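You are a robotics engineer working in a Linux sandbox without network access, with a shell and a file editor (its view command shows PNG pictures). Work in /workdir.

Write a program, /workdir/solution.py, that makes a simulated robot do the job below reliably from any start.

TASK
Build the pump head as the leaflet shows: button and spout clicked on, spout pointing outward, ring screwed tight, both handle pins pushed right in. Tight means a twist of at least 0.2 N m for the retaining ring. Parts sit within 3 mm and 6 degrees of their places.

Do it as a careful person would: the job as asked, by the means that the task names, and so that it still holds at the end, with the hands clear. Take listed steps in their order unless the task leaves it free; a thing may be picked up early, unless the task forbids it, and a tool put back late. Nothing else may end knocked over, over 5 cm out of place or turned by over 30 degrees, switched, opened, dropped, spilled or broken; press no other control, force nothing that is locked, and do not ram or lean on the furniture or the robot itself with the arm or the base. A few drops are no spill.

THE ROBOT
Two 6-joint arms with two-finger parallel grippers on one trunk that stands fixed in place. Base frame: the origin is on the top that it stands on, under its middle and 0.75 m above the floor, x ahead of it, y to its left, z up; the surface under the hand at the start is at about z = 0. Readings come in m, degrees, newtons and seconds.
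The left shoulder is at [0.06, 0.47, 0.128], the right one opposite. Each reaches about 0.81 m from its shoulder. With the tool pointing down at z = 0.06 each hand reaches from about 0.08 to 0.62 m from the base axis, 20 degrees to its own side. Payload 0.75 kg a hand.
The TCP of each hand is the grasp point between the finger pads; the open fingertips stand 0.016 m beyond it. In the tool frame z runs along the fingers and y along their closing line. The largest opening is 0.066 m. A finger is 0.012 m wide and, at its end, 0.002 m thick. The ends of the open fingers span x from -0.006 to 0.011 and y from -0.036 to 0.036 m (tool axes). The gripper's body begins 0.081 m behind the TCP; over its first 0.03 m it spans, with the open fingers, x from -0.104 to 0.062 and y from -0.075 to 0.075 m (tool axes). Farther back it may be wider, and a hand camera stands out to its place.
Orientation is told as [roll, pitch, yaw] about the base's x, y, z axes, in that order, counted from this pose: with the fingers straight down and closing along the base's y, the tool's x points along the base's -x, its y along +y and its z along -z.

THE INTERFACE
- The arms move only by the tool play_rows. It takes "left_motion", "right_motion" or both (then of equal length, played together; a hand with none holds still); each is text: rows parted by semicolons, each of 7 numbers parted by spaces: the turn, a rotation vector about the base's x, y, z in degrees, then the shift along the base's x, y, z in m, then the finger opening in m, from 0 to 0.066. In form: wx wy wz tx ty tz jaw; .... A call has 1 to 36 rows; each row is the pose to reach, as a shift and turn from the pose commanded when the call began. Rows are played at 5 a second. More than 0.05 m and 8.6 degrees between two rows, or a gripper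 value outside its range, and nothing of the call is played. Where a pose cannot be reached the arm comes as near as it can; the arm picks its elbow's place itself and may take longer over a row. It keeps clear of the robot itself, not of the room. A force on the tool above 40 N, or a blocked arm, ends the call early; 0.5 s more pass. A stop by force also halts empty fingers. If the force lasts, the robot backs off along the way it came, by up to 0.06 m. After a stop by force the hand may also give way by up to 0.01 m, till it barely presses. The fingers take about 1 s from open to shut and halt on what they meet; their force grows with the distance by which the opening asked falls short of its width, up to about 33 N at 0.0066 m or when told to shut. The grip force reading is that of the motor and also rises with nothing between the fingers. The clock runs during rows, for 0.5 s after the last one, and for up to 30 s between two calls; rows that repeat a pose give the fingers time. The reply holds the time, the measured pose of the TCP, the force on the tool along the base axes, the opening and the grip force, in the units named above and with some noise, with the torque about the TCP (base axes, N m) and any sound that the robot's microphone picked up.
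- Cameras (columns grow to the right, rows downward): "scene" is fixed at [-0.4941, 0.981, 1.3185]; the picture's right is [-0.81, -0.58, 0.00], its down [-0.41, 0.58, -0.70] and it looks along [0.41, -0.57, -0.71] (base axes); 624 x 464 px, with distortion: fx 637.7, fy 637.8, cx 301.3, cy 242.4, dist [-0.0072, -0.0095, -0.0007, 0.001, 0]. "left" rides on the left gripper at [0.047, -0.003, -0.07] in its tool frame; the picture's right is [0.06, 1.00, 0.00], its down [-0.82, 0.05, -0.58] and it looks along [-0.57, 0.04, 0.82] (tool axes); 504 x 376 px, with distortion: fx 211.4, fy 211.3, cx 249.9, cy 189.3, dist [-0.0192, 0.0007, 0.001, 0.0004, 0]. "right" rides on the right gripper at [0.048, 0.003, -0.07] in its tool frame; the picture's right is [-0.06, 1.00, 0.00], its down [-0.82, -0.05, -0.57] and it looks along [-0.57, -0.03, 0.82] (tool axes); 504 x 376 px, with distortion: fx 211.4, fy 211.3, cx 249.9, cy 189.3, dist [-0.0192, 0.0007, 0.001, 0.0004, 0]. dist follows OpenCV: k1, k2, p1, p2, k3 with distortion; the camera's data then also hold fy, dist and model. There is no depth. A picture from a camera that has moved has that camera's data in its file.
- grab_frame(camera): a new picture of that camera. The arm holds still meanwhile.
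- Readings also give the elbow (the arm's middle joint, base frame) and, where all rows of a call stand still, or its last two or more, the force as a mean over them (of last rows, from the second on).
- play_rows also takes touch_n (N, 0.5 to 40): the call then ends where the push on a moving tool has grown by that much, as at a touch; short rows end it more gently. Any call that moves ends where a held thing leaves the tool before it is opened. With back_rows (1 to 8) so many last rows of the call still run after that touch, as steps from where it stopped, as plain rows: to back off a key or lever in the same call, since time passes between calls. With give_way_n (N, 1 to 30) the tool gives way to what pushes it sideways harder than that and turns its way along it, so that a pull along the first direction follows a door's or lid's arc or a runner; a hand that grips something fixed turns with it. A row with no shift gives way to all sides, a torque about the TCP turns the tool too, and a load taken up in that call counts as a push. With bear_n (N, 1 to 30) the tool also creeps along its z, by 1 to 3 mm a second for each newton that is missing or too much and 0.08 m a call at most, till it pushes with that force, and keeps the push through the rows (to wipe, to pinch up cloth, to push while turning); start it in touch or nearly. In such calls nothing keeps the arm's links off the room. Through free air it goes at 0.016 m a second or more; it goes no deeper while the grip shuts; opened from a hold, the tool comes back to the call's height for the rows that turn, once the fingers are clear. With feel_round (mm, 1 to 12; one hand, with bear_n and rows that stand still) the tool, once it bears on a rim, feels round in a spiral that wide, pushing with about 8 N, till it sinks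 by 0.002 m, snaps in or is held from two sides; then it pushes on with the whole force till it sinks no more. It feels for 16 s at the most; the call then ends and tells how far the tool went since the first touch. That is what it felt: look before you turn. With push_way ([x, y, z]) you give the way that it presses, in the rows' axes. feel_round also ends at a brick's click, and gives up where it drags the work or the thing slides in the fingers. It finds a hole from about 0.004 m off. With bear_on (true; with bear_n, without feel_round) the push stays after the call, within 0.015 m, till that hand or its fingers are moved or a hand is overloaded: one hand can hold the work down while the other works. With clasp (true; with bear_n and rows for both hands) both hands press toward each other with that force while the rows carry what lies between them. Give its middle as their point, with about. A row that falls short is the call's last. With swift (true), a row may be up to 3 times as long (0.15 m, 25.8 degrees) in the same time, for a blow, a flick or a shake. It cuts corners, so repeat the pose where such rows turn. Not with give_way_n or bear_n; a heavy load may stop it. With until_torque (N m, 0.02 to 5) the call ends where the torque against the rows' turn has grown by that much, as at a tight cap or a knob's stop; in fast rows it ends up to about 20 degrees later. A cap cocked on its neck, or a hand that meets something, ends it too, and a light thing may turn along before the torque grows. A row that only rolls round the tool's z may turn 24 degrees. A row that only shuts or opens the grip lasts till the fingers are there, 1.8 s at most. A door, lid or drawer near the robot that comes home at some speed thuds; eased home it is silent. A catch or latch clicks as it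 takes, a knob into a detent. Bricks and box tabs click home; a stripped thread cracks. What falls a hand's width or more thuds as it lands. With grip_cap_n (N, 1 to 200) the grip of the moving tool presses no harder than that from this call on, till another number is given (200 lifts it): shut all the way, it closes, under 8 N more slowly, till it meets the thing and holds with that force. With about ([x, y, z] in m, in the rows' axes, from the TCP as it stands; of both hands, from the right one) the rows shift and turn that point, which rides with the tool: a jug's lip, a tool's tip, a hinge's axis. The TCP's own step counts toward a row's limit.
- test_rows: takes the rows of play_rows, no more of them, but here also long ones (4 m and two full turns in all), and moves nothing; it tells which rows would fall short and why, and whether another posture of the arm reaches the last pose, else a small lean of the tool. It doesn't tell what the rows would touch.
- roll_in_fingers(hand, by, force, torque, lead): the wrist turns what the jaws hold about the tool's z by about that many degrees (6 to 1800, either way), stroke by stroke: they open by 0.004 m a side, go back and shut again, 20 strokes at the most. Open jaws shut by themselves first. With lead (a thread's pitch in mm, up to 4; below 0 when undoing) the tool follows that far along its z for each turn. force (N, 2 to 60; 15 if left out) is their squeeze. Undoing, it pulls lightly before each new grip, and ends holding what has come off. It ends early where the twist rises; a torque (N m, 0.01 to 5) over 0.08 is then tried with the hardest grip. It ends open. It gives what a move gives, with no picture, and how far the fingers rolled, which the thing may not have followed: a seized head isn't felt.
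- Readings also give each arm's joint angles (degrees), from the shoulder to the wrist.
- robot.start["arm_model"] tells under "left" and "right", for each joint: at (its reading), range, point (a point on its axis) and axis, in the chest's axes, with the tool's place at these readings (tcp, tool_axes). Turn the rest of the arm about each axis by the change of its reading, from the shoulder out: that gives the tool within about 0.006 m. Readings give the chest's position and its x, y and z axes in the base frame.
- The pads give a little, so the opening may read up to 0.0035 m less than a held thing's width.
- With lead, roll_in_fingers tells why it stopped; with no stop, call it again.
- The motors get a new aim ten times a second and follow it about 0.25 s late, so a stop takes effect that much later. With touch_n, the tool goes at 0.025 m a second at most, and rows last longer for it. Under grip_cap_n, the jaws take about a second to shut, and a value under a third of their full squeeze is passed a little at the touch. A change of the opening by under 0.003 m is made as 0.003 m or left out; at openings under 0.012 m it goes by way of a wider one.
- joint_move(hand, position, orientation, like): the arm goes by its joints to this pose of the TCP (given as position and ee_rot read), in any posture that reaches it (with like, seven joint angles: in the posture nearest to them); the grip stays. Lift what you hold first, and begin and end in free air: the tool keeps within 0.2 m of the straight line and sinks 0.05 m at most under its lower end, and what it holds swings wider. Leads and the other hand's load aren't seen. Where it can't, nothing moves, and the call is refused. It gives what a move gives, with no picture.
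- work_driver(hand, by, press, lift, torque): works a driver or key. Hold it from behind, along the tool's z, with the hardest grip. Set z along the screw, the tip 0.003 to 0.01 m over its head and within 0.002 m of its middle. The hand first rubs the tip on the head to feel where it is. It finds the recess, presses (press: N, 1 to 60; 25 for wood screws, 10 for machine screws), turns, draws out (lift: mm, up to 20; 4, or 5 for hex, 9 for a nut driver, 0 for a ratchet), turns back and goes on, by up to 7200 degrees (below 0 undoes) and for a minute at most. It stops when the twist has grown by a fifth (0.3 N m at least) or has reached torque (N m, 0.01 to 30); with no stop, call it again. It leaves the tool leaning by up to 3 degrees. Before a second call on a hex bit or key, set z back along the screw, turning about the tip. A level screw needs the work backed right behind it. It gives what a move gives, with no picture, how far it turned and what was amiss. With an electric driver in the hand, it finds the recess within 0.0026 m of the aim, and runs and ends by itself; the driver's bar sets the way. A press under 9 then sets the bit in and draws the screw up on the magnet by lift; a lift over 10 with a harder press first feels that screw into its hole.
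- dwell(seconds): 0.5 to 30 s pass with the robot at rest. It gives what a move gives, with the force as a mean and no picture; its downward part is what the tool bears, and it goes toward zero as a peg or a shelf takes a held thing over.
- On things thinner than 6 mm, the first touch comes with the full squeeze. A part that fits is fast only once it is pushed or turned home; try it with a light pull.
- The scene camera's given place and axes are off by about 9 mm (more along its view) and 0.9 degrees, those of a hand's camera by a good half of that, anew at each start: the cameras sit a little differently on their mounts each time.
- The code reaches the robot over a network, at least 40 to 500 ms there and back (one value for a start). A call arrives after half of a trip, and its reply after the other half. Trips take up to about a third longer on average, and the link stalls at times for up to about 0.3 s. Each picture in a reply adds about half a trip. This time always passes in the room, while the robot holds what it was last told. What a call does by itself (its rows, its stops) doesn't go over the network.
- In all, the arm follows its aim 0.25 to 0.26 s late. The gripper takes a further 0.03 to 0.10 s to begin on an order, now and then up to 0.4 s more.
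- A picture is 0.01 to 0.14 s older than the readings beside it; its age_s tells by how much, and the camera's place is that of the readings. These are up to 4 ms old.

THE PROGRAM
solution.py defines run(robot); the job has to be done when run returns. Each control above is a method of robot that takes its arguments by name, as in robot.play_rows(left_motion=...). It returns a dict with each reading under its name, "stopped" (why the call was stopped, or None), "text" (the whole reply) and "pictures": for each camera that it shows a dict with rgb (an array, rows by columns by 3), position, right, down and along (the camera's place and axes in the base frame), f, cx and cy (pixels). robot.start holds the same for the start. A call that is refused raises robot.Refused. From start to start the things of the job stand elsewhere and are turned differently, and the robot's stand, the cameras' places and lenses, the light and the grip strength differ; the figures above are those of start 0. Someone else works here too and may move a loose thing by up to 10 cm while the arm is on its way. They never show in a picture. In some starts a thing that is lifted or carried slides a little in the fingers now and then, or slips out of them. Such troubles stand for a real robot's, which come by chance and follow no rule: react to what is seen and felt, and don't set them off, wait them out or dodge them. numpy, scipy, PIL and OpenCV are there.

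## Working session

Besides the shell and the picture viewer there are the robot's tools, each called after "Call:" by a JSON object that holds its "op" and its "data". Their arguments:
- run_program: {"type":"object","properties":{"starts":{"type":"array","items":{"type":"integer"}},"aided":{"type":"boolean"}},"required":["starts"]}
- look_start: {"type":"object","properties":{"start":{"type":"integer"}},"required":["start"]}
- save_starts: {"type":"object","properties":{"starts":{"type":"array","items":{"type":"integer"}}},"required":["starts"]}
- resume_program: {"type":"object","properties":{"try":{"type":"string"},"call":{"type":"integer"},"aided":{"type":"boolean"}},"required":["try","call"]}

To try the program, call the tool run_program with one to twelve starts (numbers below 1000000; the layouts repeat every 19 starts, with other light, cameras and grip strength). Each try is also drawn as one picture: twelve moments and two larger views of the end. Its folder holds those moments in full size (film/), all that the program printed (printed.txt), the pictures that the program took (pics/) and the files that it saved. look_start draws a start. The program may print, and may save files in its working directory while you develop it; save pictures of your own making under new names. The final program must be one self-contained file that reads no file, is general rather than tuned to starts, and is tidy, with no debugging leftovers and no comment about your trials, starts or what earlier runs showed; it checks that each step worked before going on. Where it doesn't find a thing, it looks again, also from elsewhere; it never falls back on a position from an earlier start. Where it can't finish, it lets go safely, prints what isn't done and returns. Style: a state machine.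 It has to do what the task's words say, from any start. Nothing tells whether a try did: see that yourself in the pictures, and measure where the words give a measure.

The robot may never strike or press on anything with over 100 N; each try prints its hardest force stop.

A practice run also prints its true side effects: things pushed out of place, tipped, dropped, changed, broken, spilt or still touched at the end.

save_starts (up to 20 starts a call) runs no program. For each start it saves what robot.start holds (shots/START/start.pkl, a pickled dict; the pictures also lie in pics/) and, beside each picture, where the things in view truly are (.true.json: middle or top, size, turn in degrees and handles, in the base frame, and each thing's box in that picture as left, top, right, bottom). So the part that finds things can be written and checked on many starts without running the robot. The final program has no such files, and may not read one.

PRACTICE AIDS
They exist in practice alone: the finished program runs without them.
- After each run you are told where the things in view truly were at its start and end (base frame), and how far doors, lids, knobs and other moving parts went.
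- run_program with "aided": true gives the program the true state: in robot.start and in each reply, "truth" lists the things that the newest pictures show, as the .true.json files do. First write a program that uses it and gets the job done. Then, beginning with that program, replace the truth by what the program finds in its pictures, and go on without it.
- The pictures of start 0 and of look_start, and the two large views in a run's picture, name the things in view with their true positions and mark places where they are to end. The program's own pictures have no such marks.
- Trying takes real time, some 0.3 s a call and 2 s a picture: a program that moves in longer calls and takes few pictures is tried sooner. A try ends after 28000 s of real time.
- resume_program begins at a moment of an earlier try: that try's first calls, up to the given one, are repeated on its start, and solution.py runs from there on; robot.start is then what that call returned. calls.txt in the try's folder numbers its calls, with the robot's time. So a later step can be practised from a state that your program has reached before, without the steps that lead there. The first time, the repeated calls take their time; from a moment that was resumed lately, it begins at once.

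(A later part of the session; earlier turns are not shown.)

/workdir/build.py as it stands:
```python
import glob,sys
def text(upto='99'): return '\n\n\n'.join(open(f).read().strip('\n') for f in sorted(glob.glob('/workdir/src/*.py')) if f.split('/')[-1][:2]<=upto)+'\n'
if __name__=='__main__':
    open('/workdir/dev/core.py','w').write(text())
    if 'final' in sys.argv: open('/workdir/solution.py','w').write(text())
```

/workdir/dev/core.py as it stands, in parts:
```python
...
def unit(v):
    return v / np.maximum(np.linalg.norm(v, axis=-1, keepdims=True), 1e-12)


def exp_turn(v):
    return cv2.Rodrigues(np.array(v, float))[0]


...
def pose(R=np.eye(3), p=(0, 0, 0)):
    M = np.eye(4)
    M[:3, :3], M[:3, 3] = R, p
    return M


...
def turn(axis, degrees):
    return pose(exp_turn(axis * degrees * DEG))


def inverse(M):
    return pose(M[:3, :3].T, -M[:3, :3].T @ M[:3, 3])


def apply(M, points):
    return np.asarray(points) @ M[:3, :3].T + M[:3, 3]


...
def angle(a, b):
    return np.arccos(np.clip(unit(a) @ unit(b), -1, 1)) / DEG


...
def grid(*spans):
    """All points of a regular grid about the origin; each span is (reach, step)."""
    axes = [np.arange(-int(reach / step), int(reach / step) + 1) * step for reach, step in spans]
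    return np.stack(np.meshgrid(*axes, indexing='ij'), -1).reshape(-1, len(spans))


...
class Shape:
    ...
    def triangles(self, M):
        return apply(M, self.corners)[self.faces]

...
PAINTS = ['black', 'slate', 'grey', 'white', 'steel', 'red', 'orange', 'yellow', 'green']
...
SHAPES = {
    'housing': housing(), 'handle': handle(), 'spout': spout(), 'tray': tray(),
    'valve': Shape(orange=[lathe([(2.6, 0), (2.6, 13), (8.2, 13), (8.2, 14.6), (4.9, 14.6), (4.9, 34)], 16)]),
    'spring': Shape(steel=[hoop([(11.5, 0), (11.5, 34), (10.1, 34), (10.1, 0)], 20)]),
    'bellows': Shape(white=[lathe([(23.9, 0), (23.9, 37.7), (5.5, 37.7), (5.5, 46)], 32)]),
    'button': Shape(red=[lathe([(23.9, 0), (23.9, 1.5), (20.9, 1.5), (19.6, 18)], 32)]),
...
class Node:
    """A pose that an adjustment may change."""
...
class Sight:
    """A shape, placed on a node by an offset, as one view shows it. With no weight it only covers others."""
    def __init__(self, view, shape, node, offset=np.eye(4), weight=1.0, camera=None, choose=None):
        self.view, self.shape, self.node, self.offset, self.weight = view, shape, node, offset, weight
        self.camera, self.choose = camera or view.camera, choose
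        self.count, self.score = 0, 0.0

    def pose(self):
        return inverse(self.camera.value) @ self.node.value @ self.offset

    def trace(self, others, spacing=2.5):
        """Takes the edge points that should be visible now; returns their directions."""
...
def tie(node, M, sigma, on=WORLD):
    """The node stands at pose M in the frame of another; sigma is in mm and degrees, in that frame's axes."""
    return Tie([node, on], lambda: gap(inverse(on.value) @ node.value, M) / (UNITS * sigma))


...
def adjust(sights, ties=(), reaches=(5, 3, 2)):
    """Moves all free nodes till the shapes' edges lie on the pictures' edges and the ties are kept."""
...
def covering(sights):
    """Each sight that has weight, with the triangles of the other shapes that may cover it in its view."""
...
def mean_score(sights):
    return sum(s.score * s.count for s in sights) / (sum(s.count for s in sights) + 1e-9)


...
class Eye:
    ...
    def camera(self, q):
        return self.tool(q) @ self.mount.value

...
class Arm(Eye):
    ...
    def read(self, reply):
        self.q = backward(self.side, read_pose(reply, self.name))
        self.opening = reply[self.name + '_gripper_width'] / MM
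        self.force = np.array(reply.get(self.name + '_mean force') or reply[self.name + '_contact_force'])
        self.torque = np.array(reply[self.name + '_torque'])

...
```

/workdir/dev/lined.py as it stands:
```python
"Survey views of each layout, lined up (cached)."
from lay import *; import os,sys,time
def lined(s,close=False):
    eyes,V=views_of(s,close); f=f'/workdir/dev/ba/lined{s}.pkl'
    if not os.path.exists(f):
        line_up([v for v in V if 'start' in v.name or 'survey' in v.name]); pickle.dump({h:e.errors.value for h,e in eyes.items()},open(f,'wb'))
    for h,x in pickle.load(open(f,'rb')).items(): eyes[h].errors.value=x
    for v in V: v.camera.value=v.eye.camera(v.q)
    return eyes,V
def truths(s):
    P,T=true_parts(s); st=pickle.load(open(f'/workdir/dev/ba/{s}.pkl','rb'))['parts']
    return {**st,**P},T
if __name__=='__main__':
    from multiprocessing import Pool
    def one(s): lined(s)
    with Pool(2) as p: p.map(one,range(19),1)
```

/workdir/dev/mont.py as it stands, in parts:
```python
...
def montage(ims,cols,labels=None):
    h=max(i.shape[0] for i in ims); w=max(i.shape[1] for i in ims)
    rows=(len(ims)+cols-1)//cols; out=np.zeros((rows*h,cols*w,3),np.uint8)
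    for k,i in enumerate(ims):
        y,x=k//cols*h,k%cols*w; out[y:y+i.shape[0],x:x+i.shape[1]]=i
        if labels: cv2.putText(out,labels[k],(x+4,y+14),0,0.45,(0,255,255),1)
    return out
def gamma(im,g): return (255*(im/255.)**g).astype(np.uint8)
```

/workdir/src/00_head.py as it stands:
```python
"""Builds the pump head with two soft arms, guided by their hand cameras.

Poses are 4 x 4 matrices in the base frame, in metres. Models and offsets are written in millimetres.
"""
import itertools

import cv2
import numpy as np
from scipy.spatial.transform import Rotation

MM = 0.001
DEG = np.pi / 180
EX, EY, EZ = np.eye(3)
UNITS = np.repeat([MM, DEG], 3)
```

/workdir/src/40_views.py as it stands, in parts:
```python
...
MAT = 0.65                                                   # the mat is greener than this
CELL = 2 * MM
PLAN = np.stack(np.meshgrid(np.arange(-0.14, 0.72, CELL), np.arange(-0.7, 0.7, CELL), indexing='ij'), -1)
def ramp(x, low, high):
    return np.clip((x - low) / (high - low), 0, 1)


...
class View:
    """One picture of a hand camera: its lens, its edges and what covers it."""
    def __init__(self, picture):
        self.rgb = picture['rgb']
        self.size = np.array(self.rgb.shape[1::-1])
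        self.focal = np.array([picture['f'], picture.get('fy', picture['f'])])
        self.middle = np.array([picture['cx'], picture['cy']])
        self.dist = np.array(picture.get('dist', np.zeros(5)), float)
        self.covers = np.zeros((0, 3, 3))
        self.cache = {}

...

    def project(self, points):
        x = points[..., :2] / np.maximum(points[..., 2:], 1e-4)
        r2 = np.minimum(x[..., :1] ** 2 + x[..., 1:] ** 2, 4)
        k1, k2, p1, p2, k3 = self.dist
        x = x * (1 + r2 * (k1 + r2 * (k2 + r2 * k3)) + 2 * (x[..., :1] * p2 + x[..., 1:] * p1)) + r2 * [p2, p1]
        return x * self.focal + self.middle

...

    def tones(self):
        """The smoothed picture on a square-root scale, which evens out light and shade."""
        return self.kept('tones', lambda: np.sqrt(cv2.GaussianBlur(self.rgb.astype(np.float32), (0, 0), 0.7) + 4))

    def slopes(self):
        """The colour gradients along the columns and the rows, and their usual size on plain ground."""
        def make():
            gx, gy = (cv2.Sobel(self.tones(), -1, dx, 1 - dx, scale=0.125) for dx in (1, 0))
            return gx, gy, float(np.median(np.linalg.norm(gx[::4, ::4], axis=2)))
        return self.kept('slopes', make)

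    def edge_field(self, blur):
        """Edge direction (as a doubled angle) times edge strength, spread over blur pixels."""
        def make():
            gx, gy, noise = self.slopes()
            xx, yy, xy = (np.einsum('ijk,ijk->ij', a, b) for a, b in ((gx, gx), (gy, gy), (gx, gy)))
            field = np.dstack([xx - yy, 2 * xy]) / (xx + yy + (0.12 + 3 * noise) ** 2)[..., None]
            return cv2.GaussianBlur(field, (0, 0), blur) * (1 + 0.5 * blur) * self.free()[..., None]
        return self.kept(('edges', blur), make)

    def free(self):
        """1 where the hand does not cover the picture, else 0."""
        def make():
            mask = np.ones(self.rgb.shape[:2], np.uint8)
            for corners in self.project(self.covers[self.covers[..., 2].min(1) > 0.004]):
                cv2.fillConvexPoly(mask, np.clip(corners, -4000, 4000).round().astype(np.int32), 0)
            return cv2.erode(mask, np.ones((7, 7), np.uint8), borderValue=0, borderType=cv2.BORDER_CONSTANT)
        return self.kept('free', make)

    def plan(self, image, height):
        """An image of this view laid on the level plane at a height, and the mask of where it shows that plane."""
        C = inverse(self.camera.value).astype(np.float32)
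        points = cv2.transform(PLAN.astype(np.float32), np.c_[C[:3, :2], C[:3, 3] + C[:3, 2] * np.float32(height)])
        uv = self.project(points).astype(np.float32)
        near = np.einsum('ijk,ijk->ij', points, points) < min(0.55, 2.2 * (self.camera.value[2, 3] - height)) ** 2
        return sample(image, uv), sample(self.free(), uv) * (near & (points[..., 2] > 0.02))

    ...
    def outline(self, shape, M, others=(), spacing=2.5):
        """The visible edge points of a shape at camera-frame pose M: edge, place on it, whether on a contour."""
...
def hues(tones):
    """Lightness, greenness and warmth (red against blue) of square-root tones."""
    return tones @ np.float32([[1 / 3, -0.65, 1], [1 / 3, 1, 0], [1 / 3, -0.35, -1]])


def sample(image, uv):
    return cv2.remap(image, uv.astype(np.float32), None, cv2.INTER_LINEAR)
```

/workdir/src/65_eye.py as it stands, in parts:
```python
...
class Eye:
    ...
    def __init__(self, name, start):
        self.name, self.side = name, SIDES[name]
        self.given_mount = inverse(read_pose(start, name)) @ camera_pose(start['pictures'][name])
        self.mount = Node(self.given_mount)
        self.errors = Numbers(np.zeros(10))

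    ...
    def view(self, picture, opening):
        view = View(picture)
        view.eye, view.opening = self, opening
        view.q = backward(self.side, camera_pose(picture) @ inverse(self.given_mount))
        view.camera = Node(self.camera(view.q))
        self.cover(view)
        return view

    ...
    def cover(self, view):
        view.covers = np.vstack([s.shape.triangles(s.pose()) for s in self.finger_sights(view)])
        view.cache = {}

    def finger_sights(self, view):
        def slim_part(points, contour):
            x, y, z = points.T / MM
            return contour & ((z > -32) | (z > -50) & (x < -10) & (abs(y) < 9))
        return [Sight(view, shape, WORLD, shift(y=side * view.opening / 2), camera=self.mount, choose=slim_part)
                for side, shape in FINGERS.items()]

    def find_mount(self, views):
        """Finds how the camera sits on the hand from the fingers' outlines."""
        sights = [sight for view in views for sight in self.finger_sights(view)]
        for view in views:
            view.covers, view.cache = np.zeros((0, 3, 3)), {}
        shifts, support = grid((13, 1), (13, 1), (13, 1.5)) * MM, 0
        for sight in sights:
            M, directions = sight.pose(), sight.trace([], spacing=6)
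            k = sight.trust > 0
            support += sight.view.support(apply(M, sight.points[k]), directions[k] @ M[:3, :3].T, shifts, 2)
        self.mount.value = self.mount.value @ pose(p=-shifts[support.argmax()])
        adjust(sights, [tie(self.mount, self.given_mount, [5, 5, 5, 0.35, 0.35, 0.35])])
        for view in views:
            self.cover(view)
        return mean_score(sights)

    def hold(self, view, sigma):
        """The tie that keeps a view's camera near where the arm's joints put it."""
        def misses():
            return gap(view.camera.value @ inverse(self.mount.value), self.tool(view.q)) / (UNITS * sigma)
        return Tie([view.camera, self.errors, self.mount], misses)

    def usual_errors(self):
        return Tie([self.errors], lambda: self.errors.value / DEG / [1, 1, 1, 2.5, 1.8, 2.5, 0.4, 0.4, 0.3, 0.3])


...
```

View /workdir/v/a.png

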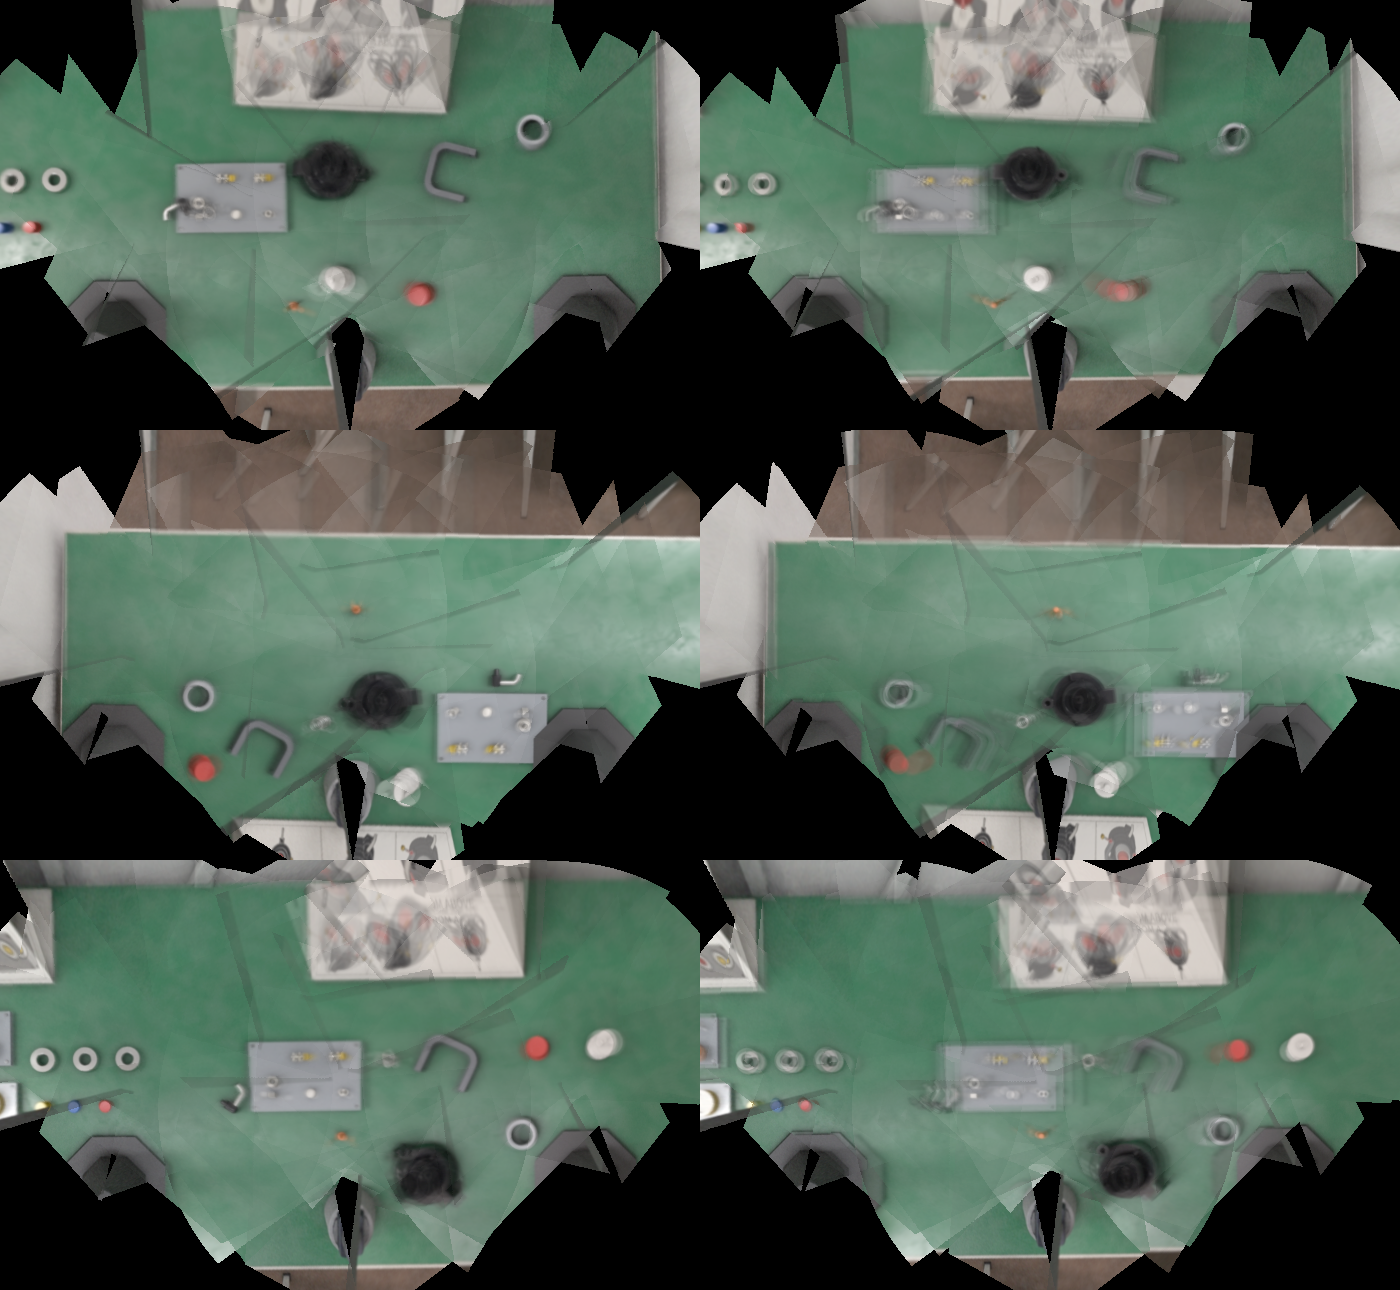

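```bash
cd /workdir && export OMP_NUM_THREADS=1 OPENBLAS_NUM_THREADS=1 && python3 - <<'E'
import re
p='src/00_head.py'; s=open(p).read(); s=s.replace('import itertools\n','import functools\nimport itertools\n'); open(p,'w').write(s)
p='src/40_views.py'; s=open(p).read()
a=s.index("        self.covers = np.zeros((0, 3, 3))"); b=s.index("    def project(")
s=s[:a]+'''        self.cover(np.zeros((0, 3, 3)))

    def cover(self, triangles):
        """Notes the camera-frame triangles of the hand, and masks them in the picture."""
        mask = np.ones(self.rgb.shape[:2], np.uint8)
        for corners in self.project(triangles[triangles[..., 2].min(1) > 0.004]):
            cv2.fillConvexPoly(mask, np.clip(corners, -4000, 4000).round().astype(np.int32), 0)
        self.covers = triangles
        self.free = cv2.erode(mask, np.ones((7, 7), np.uint8), borderValue=0, borderType=cv2.BORDER_CONSTANT)
        View.edge_field.cache_clear()

'''+s[b:]
a=s.index("    def tones(self)"); b=s.index("    def plan(")
s=s[:a]+'''    def tones(self):
        """The smoothed picture on a square-root scale, which evens out light and shade."""
        return np.sqrt(cv2.GaussianBlur(self.rgb.astype(np.float32), (0, 0), 0.7) + 4)

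    @functools.lru_cache(5)
    def slopes(self):
        """The colour gradients along the columns and the rows, and their usual size on plain ground."""
        tones = self.tones()
        gx, gy = (cv2.Sobel(tones, -1, dx, 1 - dx, scale=0.125) for dx in (1, 0))
        return gx, gy, float(np.median(np.linalg.norm(gx[::4, ::4], axis=2)))

    @functools.lru_cache(8)
    def edge_field(self, blur):
        """Edge direction (as a doubled angle) times edge strength, spread over blur pixels."""
        gx, gy, noise = self.slopes()
        xx, yy, xy = (np.einsum('ijk,ijk->ij', a, b) for a, b in ((gx, gx), (gy, gy), (gx, gy)))
        field = np.dstack([xx - yy, 2 * xy]) / (xx + yy + (0.12 + 3 * noise) ** 2)[..., None]
        return cv2.GaussianBlur(field, (0, 0), blur) * (1 + 0.5 * blur) * self.free[..., None]

    def paints(self):
        """How well each pixel suits each paint, from 0 to 255. Bare steel is told by its many edges."""
        hue = hues(self.tones())
        mat = (hue[..., 1] > MAT) & (self.free > 0)
        level = np.percentile(hue[..., 0][mat] if mat.any() else hue[..., 0], 30)
        light, green, warm = cv2.split(hue * np.float32([1, 8, 8] / level))
        hot = ramp(warm, 1.6, 2.6)
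        plain = ramp(green, 1, 0.5) * (1 - hot)
        busy = cv2.GaussianBlur(np.linalg.norm(self.edge_field(0.5), axis=2), (0, 0), 2)
        suits = dict(black=plain * ramp(light, 1, 0.7), slate=plain * ramp(abs(light - 0.95), 0.55, 0.3),
                     grey=plain * ramp(light, 0.7, 0.95), white=plain * ramp(light, 0.85, 1.15),
                     steel=ramp(busy, 0.1, 0.5) * ramp(green, 1.5, 0.9) * (1 - hot), red=hot * ramp(green, -1.3, -1.9),
                     orange=hot * ramp(abs(green + 0.95), 1.1, 0.6), yellow=hot * ramp(green, -0.3, 0.2),
                     green=1 - plain - hot)
        return (np.dstack([suits[paint] for paint in PAINTS]) * 255).astype(np.uint8)

'''+s[b:]
s=s.replace("self.free()","self.free")
open(p,'w').write(s)
p='src/65_eye.py'; s=open(p).read()
s=s.replace('''        view.covers = np.vstack([s.shape.triangles(s.pose()) for s in self.finger_sights(view)])
        view.cache = {}
''','''        view.cover(np.vstack([s.shape.triangles(s.pose()) for s in self.finger_sights(view)]))
''').replace("view.covers, view.cache = np.zeros((0, 3, 3)), {}","view.cover(np.zeros((0, 3, 3)))")
open(p,'w').write(s)
E
python3 build.py && cd dev && cat > d2.py <<'E'
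from lined import *
ims=[]
for s in map(int,sys.argv[1:]):
    eyes,V=lined(s)
    for v in (V[5],V[9]):
        t=time.time(); P=v.paints(); t=time.time()-t
        ims+=[gamma(v.rgb[:,:,::-1],0.7)*(0.5+0.5*v.free[...,None]),P[...,[0,1,3]],P[...,[4,6,5]]+P[...,[7]]*np.array([0,1,1],np.uint8)]
print(t)
cv2.imwrite('/workdir/v/a.png',montage([np.uint8(i) for i in ims],3))
E
python3 d2.py 6 13
```

```text
0.014609098434448242
```

View /workdir/v/a.png

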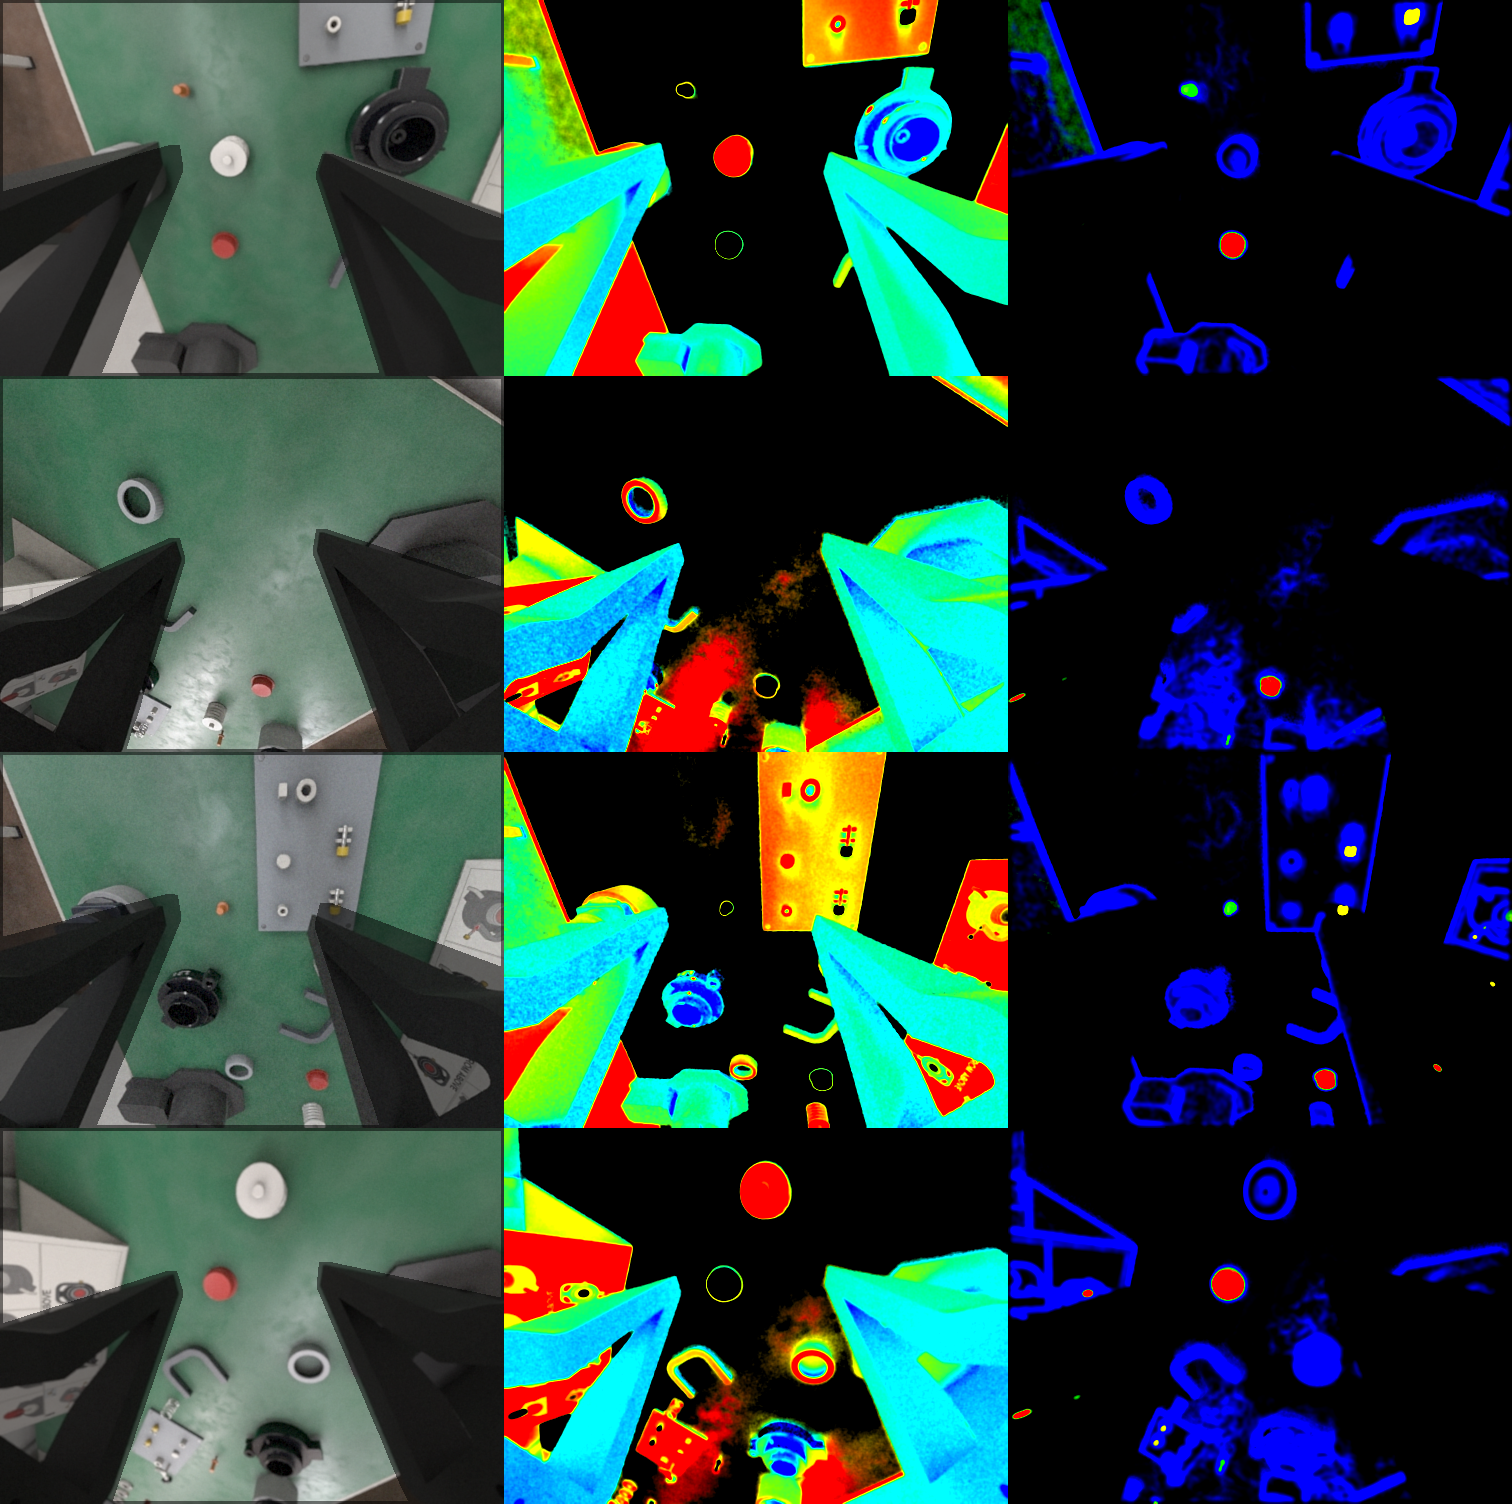

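```bash
cd /workdir && export OMP_NUM_THREADS=1 OPENBLAS_NUM_THREADS=1 && sed -i 's/    for v in V: v.camera.value=v.eye.camera(v.q)$/    for v in V: v.camera.value=v.eye.camera(v.q); v.eye.cover(v)/' dev/lined.py && sed -i 's/^import numpy as np$/import numpy as np\nfrom scipy.spatial import cKDTree/' src/00_head.py && cat > src/55_search.py <<'E'
# ------------------------------------------------------------------------------------ finding the parts

LAYERS = (4 + 8 * np.arange(7)) * MM
UPSIDE_DOWN, ON_SIDE = turn(EX, 180), turn(EY, 90)
RESTS = {                                                    # the ways in which each part can lie
    'tray': [np.eye(4)], 'housing': [np.eye(4)], 'handle': [np.eye(4)],
    'bellows': [np.eye(4), ON_SIDE, turn(EY, 156)], 'ring': [np.eye(4), UPSIDE_DOWN],
    'button': [np.eye(4), UPSIDE_DOWN], 'valve': [np.eye(4), UPSIDE_DOWN, turn(EY, 73), turn(EY, 99)],
    'pin': [turn(EY, 85), UPSIDE_DOWN], 'spout': [np.eye(4), turn(EX, 90), turn(EX, -90)],
    'spring': [np.eye(4), ON_SIDE],
}
ROUND = {'valve', 'spring', 'bellows', 'button', 'ring', 'pin'}


class Thing(Node):
    """The tray or a part, where it was last seen."""

    def __init__(self, kind, M):
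        super().__init__(M)
        self.kind, self.shape, self.score = kind, SHAPES[kind], 0.0

    def centre(self):
        return apply(self.value, self.shape.centre)

    def dots(self):
        return apply(self.value, self.shape.dots)

    def lowest(self):
        return apply(self.value, self.shape.corners)[:, 2].min()

    def resting(self, loose=10):
        """The tie that keeps it near where it is, and level on the mat if it stands there on a flat side."""
        level = pose(exp_turn(np.cross(self.value[:3, 2], EZ) * np.sign(self.value[2, 2]))) @ self.value
        level[:3, 3] = self.value[:3, 3]
        if abs(self.value[2, 2]) < 0.99 or self.kind == 'spout':
            return tie(self, self.value.copy(), [loose, loose, 4, 8, 8, 15])
        on_mat = self.lowest() < 4 * MM or self.shape.radius > 0.04
        level[2, 3] -= apply(level, self.shape.corners)[:, 2].min() * on_mat
        return tie(self, level, [loose, loose, 0.7 if on_mat else 4, 0.4, 0.4, 15])


def cells(points):
    """The rows and columns of the plan's cells under some points."""
    index = np.round((points[..., :2] - PLAN[0, 0]) / CELL).astype(int)
    return tuple(np.moveaxis(np.clip(index, 0, np.array(PLAN.shape[:2]) - 1), -1, 0))


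def disc(radius):
    return cv2.getStructuringElement(cv2.MORPH_ELLIPSE, (2 * int(radius / CELL) + 1,) * 2)


class Survey:
    """What some views together tell of the paint in each cell of each layer over the mat."""

    def __init__(self, views):
        self.views, self.volume, paints = views, [], [view.paints() for view in views]
        for height in LAYERS:
            total, seen = np.zeros((len(PAINTS),) + PLAN.shape[:2], np.float32), np.float32(0.02)
            for view, image in zip(views, paints):
                plan, mask = view.plan(image, height)
                away = np.sum((PLAN - view.camera.value[:2, 3]) ** 2, 2).astype(np.float32)
                weight = mask / (1 + away / np.float32(0.2) ** 2) ** 2
                total += np.moveaxis(plan, 2, 0) * weight
                seen = seen + weight
            self.volume.append((total / seen).astype(np.uint8))
        self.volume = np.array(self.volume)
        self.mat = self.volume[0, PAINTS.index('green')] > 128

    def guesses(self, kind, allowed, count):
        """The poses, best first, at which a part's paints fill its shape and end at its outline."""
        shape, found = SHAPES[kind], []
        paint, normals = shape.paint[shape.dot_face], shape.normals[shape.dot_face]
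        likely = (self.volume[:, np.bincount(paint).argmax()] > 90).any(0).astype(np.uint8)
        places = cv2.dilate(likely, disc(0.04 if kind in ('handle', 'ring') else 0.01)) & allowed
        stride = 4 if kind == 'tray' else 2 if shape.radius > 0.03 else 1
        rows, columns = np.array(np.nonzero(places[::stride, ::stride])) * stride
        flat, steps = rows * PLAN.shape[1] + columns, np.array(self.volume.strides)
        for rest in RESTS[kind] if len(rows) else []:
            spins = 1 if kind in ROUND and abs(rest[2, 2]) > 0.99 else 24
            for yaw in np.arange(spins) * 360 / spins:
                M = turn(EZ, yaw) @ rest
                M[:3, 3] = -apply(M, shape.centre) * [1, 1, 0] - apply(M, shape.corners)[:, 2].min() * EZ
                inner, outward = apply(M, shape.dots), normals @ M[:3, :3].T
                halo = inner + 7 * MM * unit(outward * [1, 1, 0])
                clear = cKDTree(inner[:, :2]).query(halo[:, :2])[0] > 5 * MM
                score = 0
                for points, k in ((inner, np.arange(0, 400, 3)), (halo, np.flatnonzero(clear)[::2])):
                    layer = np.abs(points[k, 2:] - LAYERS).argmin(1)
                    offsets = np.c_[layer, paint[k], np.round(points[k, :2] / CELL).astype(int)] @ steps
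                    score = self.volume.take(flat[:, None] + offsets, mode='clip').mean(1) / 255 - 0.8 * score
                best = np.argsort(score)[:30]
                found += [(-score[k], pose(p=[*PLAN[rows[k], columns[k]], 0]) @ M) for k in best]
        chosen = []
        for score, M in sorted(found, key=lambda guess: -guess[0]):
            axes = slice(2, 3) if kind in ROUND else slice(0, 3)
            if all(np.linalg.norm(apply(M, shape.centre) - apply(other, shape.centre)) > 0.4 * shape.radius
                   or np.abs(M[:3, axes] - other[:3, axes]).max() > 0.5 for _, other in chosen):
                chosen.append((score, M))
                if len(chosen) == count:
                    break
        return chosen
E
python3 - <<'E'
p='/workdir/src/55_search.py'; s=open(p).read()
a=s.index("                score = 0\n"); b=s.index("        chosen = []")
s=s[:a]+'''                filled = []
                for points, k in ((inner, np.arange(0, 400, 3)), (halo, np.flatnonzero(clear)[::2])):
                    layer = np.abs(points[k, 2:] - LAYERS).argmin(1)
                    offsets = np.c_[layer, paint[k], np.round(points[k, :2] / CELL).astype(int)] @ steps
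                    filled.append(self.volume.take(flat[:, None] + offsets, mode='clip').mean(1) / 255)
                score = filled[0] - 0.8 * filled[1]
                found += [(score[k], pose(p=[*PLAN[rows[k], columns[k]], 0]) @ M) for k in np.argsort(-score)[:40]]
'''+s[b:]
s=s.replace("        self.mat = self.volume[0, PAINTS.index('green')] > 128\n","        self.mat = self.volume[0, PAINTS.index('green')] > 128\n")
open(p,'w').write(s)
p='/workdir/src/40_views.py'; s=open(p).read()
s=s.replace('''    return cv2.remap(image, uv.astype(np.float32), None, cv2.INTER_LINEAR)''','''    if image.ndim == 3 and image.shape[2] > 4:
        return np.dstack([sample(image[..., :4], uv), sample(image[..., 4:], uv)])
    return cv2.remap(image, uv.astype(np.float32), None, cv2.INTER_LINEAR)''') if 0 else s
open(p,'w').write(s)
E
python3 build.py && cd dev && cat > d3.py <<'E'
from lined import *
from multiprocessing import Pool
def one(s):
    eyes,V=lined(s); P,T=truths(s); t=time.time(); S=Survey(V); out=[f'{s:2d} {time.time()-t:.1f}s']
    ground=S.mat.astype(np.uint8); allowed=np.ones_like(ground)
    for k in RESTS:
        t=time.time(); G=S.guesses(k,allowed,6)
        tr=[M for n,M in P.items() if n.rstrip('01')==k]; c=SHAPES[k].centre
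        ok=[any(np.linalg.norm(apply(M,c)-apply(N,c))<0.014 and (M[:3,2]@N[:3,2]>0.8 and (k in ROUND or M[:3,0]@N[:3,0]>0.9)) for N in tr) for sc,M in G]
        out.append(k[:4]+' '+' '.join('%s%d'%('*' if o else '',100*g[0]) for o,g in list(zip(ok,G))[:max(2,ok.index(True)+1 if any(ok) else 2)])+(' (%.1f)'%(time.time()-t) if s==0 else ''))
        if k=='tray':
            cv2.fillConvexPoly(ground,cv2.convexHull(np.array(cells(apply(P.get('tray',G[0][1]),SHAPES[k].corners))[::-1]).T.astype(np.int32)),1)
            allowed=1-cv2.morphologyEx(1-ground,cv2.MORPH_OPEN,disc(0.07))
    print(' | '.join(out),flush=True)
with Pool(2) as p: p.map(one,range(19),1)
E
time python3 d3.py
```

```text
 1 4.1s | tray *76 64 | hous 55 *54 | hand *77 51 | bell 76 75 *69 | ring *79 74 | butt *70 66 | valv *79 71 | pin 54 53 | spou 51 48 | spri 76 75
 0 4.1s | tray *74 66 (0.1) | hous *61 59 (0.1) | hand *68 44 (0.4) | bell 72 70 64 64 62 *61 (0.5) | ring *84 80 (0.0) | butt *76 65 (0.0) | valv *69 69 (0.1) | pin 44 42 (0.0) | spou 46 45 (0.2) | spri 76 76 (1.0)
 2 4.0s | tray *76 70 | hous 60 *58 | hand *78 51 | bell 65 *57 | ring *85 78 | butt *75 69 | valv *73 62 | pin 48 47 | spou *56 52 | spri 76 75
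 3 4.0s | tray *74 66 | hous *47 46 | hand *76 51 | bell 78 78 76 *74 | ring *56 46 | butt *76 76 | valv 82 *77 | pin 50 48 | spou 57 53 | spri 76 74
 5 3.9s | tray *77 70 | hous 57 *57 | hand *72 48 | bell 71 66 65 *61 | ring *83 80 | butt *83 77 | valv 83 *79 | pin 53 51 | spou 46 45 | spri 68 68
 4 3.9s | tray *71 67 | hous *62 60 | hand *87 52 | bell 75 75 69 *68 | ring *85 81 | butt *83 76 | valv *77 73 | pin 49 45 | spou *55 55 | spri 77 77
 6 4.0s | tray *76 69 | hous *55 55 | hand *79 50 | bell 81 75 | ring *61 57 | butt *82 76 | valv 81 *80 | pin 50 48 | spou *47 42 | spri 70 70
 7 4.0s | tray *74 67 | hous 50 *49 | hand *75 53 | bell 82 80 *78 | ring *82 81 | butt *85 80 | valv 81 *79 | pin 51 51 | spou 41 40 | spri 78 76
 8 4.0s | tray *71 62 | hous *51 49 | hand *76 48 | bell 74 *71 | ring *75 72 | butt *82 78 | valv 84 *80 | pin 51 42 | spou 49 47 | spri 73 73
 9 4.1s | tray 67 66 | hous 62 *59 | hand *72 47 | bell 72 59 | ring *80 74 | butt *66 64 | valv 82 *82 | pin 48 46 | spou *59 48 | spri 75 74
11 4.0s | tray *73 69 | hous 60 *58 | hand *75 49 | bell 78 76 *75 | ring *66 57 | butt *65 62 | valv *80 78 | pin 44 42 | spou 49 46 *45 | spri 71 69
10 4.1s | tray *73 70 | hous *49 49 | hand *69 46 | bell 72 70 *68 | ring *79 74 | butt *81 76 | valv 76 *74 | pin 45 44 | spou 45 44 | spri 67 66
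12 4.0s | tray *76 70 | hous *58 58 | hand *73 47 | bell 73 63 *62 | ring *72 70 | butt *79 73 | valv 88 86 | pin 52 52 | spou 48 48 | spri 76 75
13 3.9s | tray *69 61 | hous 48 *45 | hand *69 48 | bell 87 81 | ring *65 57 | butt *90 83 | valv 89 *88 | pin 50 48 | spou *50 44 | spri 73 73
14 3.9s | tray *73 67 | hous 58 *57 | hand *75 47 | bell 73 69 69 64 63 *62 | ring *78 73 | butt *75 67 | valv 85 *81 | pin 50 49 | spou 46 *44 | spri 73 72
15 3.9s | tray *72 68 | hous 57 *57 | hand *67 45 | bell 73 70 | ring *81 77 | butt *82 76 | valv 84 70 | pin 40 40 | spou 57 49 | spri 73 71
16 4.0s | tray *73 68 | hous *57 55 | hand *73 47 | bell 69 *59 | ring *77 69 | butt *85 79 | valv *81 81 | pin 52 47 | spou 46 46 *46 | spri 71 70
17 3.9s | tray *72 64 | hous 54 *51 | hand *73 50 | bell 64 63 57 57 *56 | ring *63 58 | butt *83 78 | valv *75 68 | pin 46 45 | spou 54 53 51 47 46 *45 | spri 65 64
18 3.6s | tray *73 68 | hous *53 52 | hand *78 47 | bell 84 82 *73 | ring *72 67 | butt *85 78 | valv *78 72 | pin 51 49 | spou 48 45 | spri 67 66
real	1m14.503s
user	2m17.060s
sys	0m4.668s
```

```bash
cd /workdir && export OMP_NUM_THREADS=1 OPENBLAS_NUM_THREADS=1 && cat >> src/55_search.py <<'E'

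    def claim(self, thing):
        """Wipes a thing that is found from the layers, so that it is not taken for another."""
        mask, shape = np.zeros(PLAN.shape[:2], np.uint8), thing.shape
        faces = shape.triangles(thing.value)[(shape.paint == PAINTS.index('white')) | (thing.kind != 'tray')]
        for corners in np.stack(cells(faces)[::-1], -1).astype(np.int32):
            cv2.fillConvexPoly(mask, corners, 1)
        self.volume[:, :, cv2.dilate(mask, disc(4 * MM)) > 0] = 0

    def find(self, kind, allowed, others):
        """The likeliest place of a part, tried against the pictures' edges; None if there is none."""
        tried = []
        for filling, M in self.guesses(kind, allowed, 16):
            thing = Thing(kind, M)
            sights = sights_of(thing, self.views, others)
            if sights:
                tried.append((slide(sights, 6, rises=(0, 4, 8) if thing.shape.radius < 0.04 else (0,)), filling, sights))
        things = []
        for support, filling, sights in sorted(tried, key=lambda t: -t[0] - 0.3 * t[1])[:5]:
            thing = sights[0].node
            adjust(sights, [thing.resting()])
            thing.score = mean_score(sights)
            thing.notes = support, filling
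            things.append((thing.score + 0.3 * filling, thing))
        self.last = [t for _, t in sorted(things, key=lambda t: -t[0])]
        return max(things, key=lambda t: t[0])[1] if things else None


def fixed(node):
    return Node(node.value, free=False)


def sights_of(thing, views, others, most=4):
    """The sights of a thing in the nearest views that show it, followed by those of what may cover it there."""
    def seen(view):
        uv = view.project(apply(inverse(view.camera.value), thing.dots()[::8]))
        return sample(view.free, uv[None]).mean() / np.linalg.norm(view.camera.value[:3, 3] - thing.centre())

    views = sorted((view for view in views if seen(view) > 1), key=lambda view: -seen(view))[:most]
    near = [t for t in others if t is not thing and np.linalg.norm(t.centre() - thing.centre()) < 0.1 + t.shape.radius]
    return [Sight(view, t.shape, t, weight=float(t is thing), camera=fixed(view.camera))
            for t in [thing] + near for view in views]


def slide(sights, reach, turns=(0,), rises=(0,), blur=1.5):
    """Slides and turns a thing to where the pictures' edges best support it; returns that support."""
    node, step, best = sights[0].node, max(1.5, reach / 10), (-1, None)
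    start, centre = node.value, apply(node.value, sights[0].shape.centre)
    shifts = np.vstack([grid((reach, step), (reach, step), (0, 1)) + rise * EZ for rise in rises]) * MM
    for yaw in turns:
        node.value = pose(p=centre) @ turn(EZ, yaw) @ pose(p=-centre) @ start
        support, count = np.zeros(len(shifts)), 10
        for sight, others in covering(sights):
            M, directions = sight.pose(), sight.trace(others, spacing=4)
            k = sight.trust == 1
            if k.any():
                moves = shifts @ sight.camera.value[:3, :3]
                support += k.sum() * sight.view.support(apply(M, sight.points[k]), directions[k] @ M[:3, :3].T, moves, blur)
                count += k.sum()
        if support.max() / count > best[0]:
            best = support.max() / count, pose(p=shifts[support.argmax()]) @ node.value
    node.value = best[1]
    return best[0]


def bundle(views, things, reaches=(5, 3, 2)):
    """Fits the things, the cameras and the joints' errors to all views at once."""
    sights = []
    for view, thing in itertools.product(views, things):
        centre = apply(inverse(view.camera.value), thing.centre())
        if np.linalg.norm(centre) < 0.45 and angle(centre, EZ) < 62:
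            sights.append(Sight(view, thing.shape, thing))
    eyes = dict.fromkeys(view.eye for view in views)
    ties = [view.eye.hold(view, [0.7, 0.7, 0.7, 0.12, 0.12, 0.12]) for view in views]
    ties += [eye.usual_errors() for eye in eyes] + [thing.resting(30) for thing in things]
    ties += [tie(eye.mount, eye.fingers_mount, [0.3, 0.3, 0.5, 0.25, 0.25, 0.25]) for eye in eyes]
    adjust(sights, ties, reaches)
    return mean_score(sights)
E
python3 - <<'E'
p='/workdir/src/65_eye.py'; s=open(p).read()
s=s.replace('''        for view in views:
            self.cover(view)
        return mean_score(sights)''','''        self.fingers_mount = self.mount.value
        for view in views:
            self.cover(view)
        return mean_score(sights)''').replace("self.mount = Node(self.given_mount)","self.mount, self.fingers_mount = Node(self.given_mount), self.given_mount")
open(p,'w').write(s)
E
python3 build.py && cd dev && cat > d3.py <<'E'
from lined import *
from multiprocessing import Pool
def one(s):
    eyes,V=lined(s); P,T=truths(s); t0=time.time(); S=Survey(V); out=[f'{s:2d}']
    ground=S.mat.astype(np.uint8); allowed=np.ones_like(ground); things=[]
    for k in ['tray','housing','handle','ring','button','bellows',0,'valve','pin','pin','spout','spring']:
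        if not k:
            out.append('BA %.2f'%bundle(V,things,(6,4,3))); S=Survey(V)
            for th in things: S.claim(th)
            continue
        th=S.find(k,allowed,things)
        tr=[M for n,M in P.items() if n.rstrip('01')==k]; c=SHAPES[k].centre
        good=lambda M:any(np.linalg.norm(apply(M,c)-apply(N,c))<0.014 and ((M[:3,2]@N[:3,2]>0.9 or k in('spring','pin') and M[:3,2]@N[:3,2]<-0.9 and (k!='pin' or s==9)) and (k in ROUND or M[:3,0]@N[:3,0]>0.95)) for N in tr)
        bad=[x for x in S.last if not good(x.value)]; f=lambda x:'%d/%d'%(100*x.score,100*x.notes[1])
        out.append(k[:4]+(' ' if good(th.value) else ' XX' if tr else ' ??')+f(th)+(' '+f(bad[0]) if bad and bad[0] is not th else ''))
        things.append(th); S.claim(th)
        if k=='tray':
            cv2.fillConvexPoly(ground,cv2.convexHull(np.array(cells(apply(th.value,SHAPES[k].corners))[::-1]).T.astype(np.int32)),1)
            allowed=1-cv2.morphologyEx(1-ground,cv2.MORPH_OPEN,disc(0.07))
    out.append('BA %.2f %ds'%(bundle(V,things,(3,2)),time.time()-t0))
    pickle.dump(([(t.kind,t.value) for t in things],[v.camera.value for v in V]),open(f'ba/found{s}.pkl','wb'))
    print('|'.join(out),flush=True)
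with Pool(2) as p: p.map(one,list(map(int,sys.argv[1:])) or range(19),1)
E
time python3 d3.py
```

```text
 1|tray 59/76 45/64|hous 28/54 28/55|hand 68/77 42/46|ring 67/79 43/74|butt 61/70 36/66|bell 59/69 46/75|BA 0.58|valv 54/79 24/73|pin XX27/48|pin XX37/32|spou XX27/46|spri XX31/77|BA 0.55 14s
 0|tray 53/74 38/66|hous 37/61 32/59|hand 61/68 36/44|ring 75/84 47/80|butt 48/76 29/65|bell 60/61 42/72|BA 0.58|valv 52/70 40/68|pin XX30/46|pin XX33/28|spou 55/47 19/40|spri XX35/58|BA 0.57 14s
 2|tray 52/76 36/70|hous 45/58 38/60|hand 57/78 34/51|ring 78/85 44/78|butt 68/75 34/69|bell XX70/54|BA 0.59|valv 59/71 28/62|pin XX38/43|pin XX40/27|spou 67/52 34/49|spri XX28/68|BA 0.58 14s
 3|tray 46/74 35/66|hous 32/47 29/46|hand 56/76 34/51|ring 63/56 45/46|butt 54/76 35/76|bell XX59/74|BA 0.53|valv 58/77 30/80|pin XX30/48|pin XX42/34|spou XX29/36|spri XX23/75|BA 0.51 14s
 5|tray 60/77 46/70|hous 39/57 33/57|hand 61/72 37/48|ring 76/83 41/80|butt 62/83 39/77|bell 57/61 44/71|BA 0.57|valv 60/79 47/82|pin XX30/50|pin XX24/43|spou XX23/40|spri XX37/63|BA 0.54 14s
 4|tray 57/71 42/67|hous 37/62 32/60|hand 54/87 31/52|ring 69/85 42/81|butt 64/83 31/76|bell 58/68 50/69|BA 0.57|valv 61/79 25/76|pin XX38/34|pin XX35/30|spou 61/55 23/38|spri XX37/68|BA 0.57 14s
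 6|tray 57/76 44/69|hous 37/55 31/55|hand 55/79 33/50|ring 71/61 48/57|butt 61/82 30/76|bell 53/61 44/75|BA 0.57|valv 55/81 27/81|pin XX31/49|pin XX32/40|spou 46/48 32/51|spri XX25/74|BA 0.54 14s
 7|tray 55/74 42/67|hous 33/49 32/50|hand 60/75 36/53|ring 70/82 47/81|butt 65/85 29/80|bell 74/78 66/82|BA 0.58|valv 65/80 32/80|pin XX19/50|pin XX40/39|spou XX26/39|spri XX24/68|BA 0.56 15s
 8|tray 52/71 44/62|hous 40/51 36/49|hand 62/76 41/46|ring 58/75 42/72|butt 62/82 41/78|bell 63/71 47/74|BA 0.60|valv 64/80 30/84|pin XX30/35|pin XX31/30|spou 52/44 35/46|spri XX27/63|BA 0.58 14s
 9|tray ??56/67|hous XX35/62|hand 50/72 38/43|ring 49/80 34/74|butt 66/66 34/64|bell XX67/56|BA 0.53|valv 61/83 33/84|pin XX26/36|pin XX34/46|spou 51/62 34/45|spri XX28/65|BA 0.52 14s
10|tray 52/73 40/70|hous 33/49 31/49|hand 61/69 38/46|ring 79/79 51/74|butt 57/81 31/76|bell 73/68 68/72|BA 0.57|valv 66/78 28/79|pin XX31/34|pin XX40/28|spou XX20/34|spri XX32/65|BA 0.55 14s
11|tray 59/73 43/69|hous XX30/60|hand 56/75 33/49|ring 63/66 46/57|butt 58/65 38/62|bell XX61/78|BA 0.53|valv 63/83 28/81|pin XX27/39|pin XX35/36|spou 55/44 28/39|spri XX33/64|BA 0.52 14s
12|tray 56/76 45/70|hous 47/58 40/58|hand 62/73 37/47|ring 80/72 49/70|butt 69/79 32/73|bell XX74/73|BA 0.62|valv ??66/87|pin XX44/36|pin XX40/45|spou XX36/39|spri ??27/74|BA 0.60 14s
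13|tray 60/69 43/61|hous 35/45 30/48|hand 51/69 30/48|ring 65/65 39/56|butt 61/90 42/83|bell XX65/87|BA 0.58|valv 61/89 31/90|pin XX40/45|pin XX30/33|spou 56/48 29/42|spri XX32/70|BA 0.56 15s
14|tray 63/73 45/67|hous 41/57 40/58|hand 56/75 33/47|ring 71/78 46/73|butt 61/75 37/67|bell 60/62 40/73|BA 0.60|valv 65/83 33/86|pin XX39/34|pin XX40/27|spou 54/45 26/44|spri XX35/62|BA 0.58 14s
15|tray 47/72 35/68|hous 27/57 26/57|hand 58/67 36/45|ring 72/81 47/77|butt 57/82 36/76|bell 54/57 48/70|BA 0.54|valv ??44/86|pin XX27/41|pin XX27/26|spou 49/38 25/56|spri XX29/55|BA 0.53 14s
16|tray 58/73 40/68|hous 40/57 35/55|hand 58/73 34/47|ring 66/77 42/69|butt 60/85 25/79|bell 63/59 60/69|BA 0.58|valv 61/82 44/83|pin XX29/47|pin XX38/33|spou 61/46 27/44|spri XX34/65|BA 0.57 14s
17|tray 54/72 41/64|hous 36/51 31/54|hand 46/73 28/50|ring 58/63 39/58|butt 48/83 31/78|bell 44/56 35/63|BA 0.58|valv 60/78 23/69|pin XX27/44|pin XX48/41|spou XX31/55|spri XX32/60|BA 0.55 14s
18|tray 58/73 47/68|hous 43/53 41/52|hand 63/78 37/47|ring 59/72 45/67|butt 65/85 41/78|bell 66/73 53/84|BA 0.59|valv 68/78 31/73|pin XX29/39|pin XX42/37|spou XX26/43|spri 65/61 37/62|BA 0.58 12s
real	2m35.331s
user	4m53.083s
sys	0m4.168s
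```

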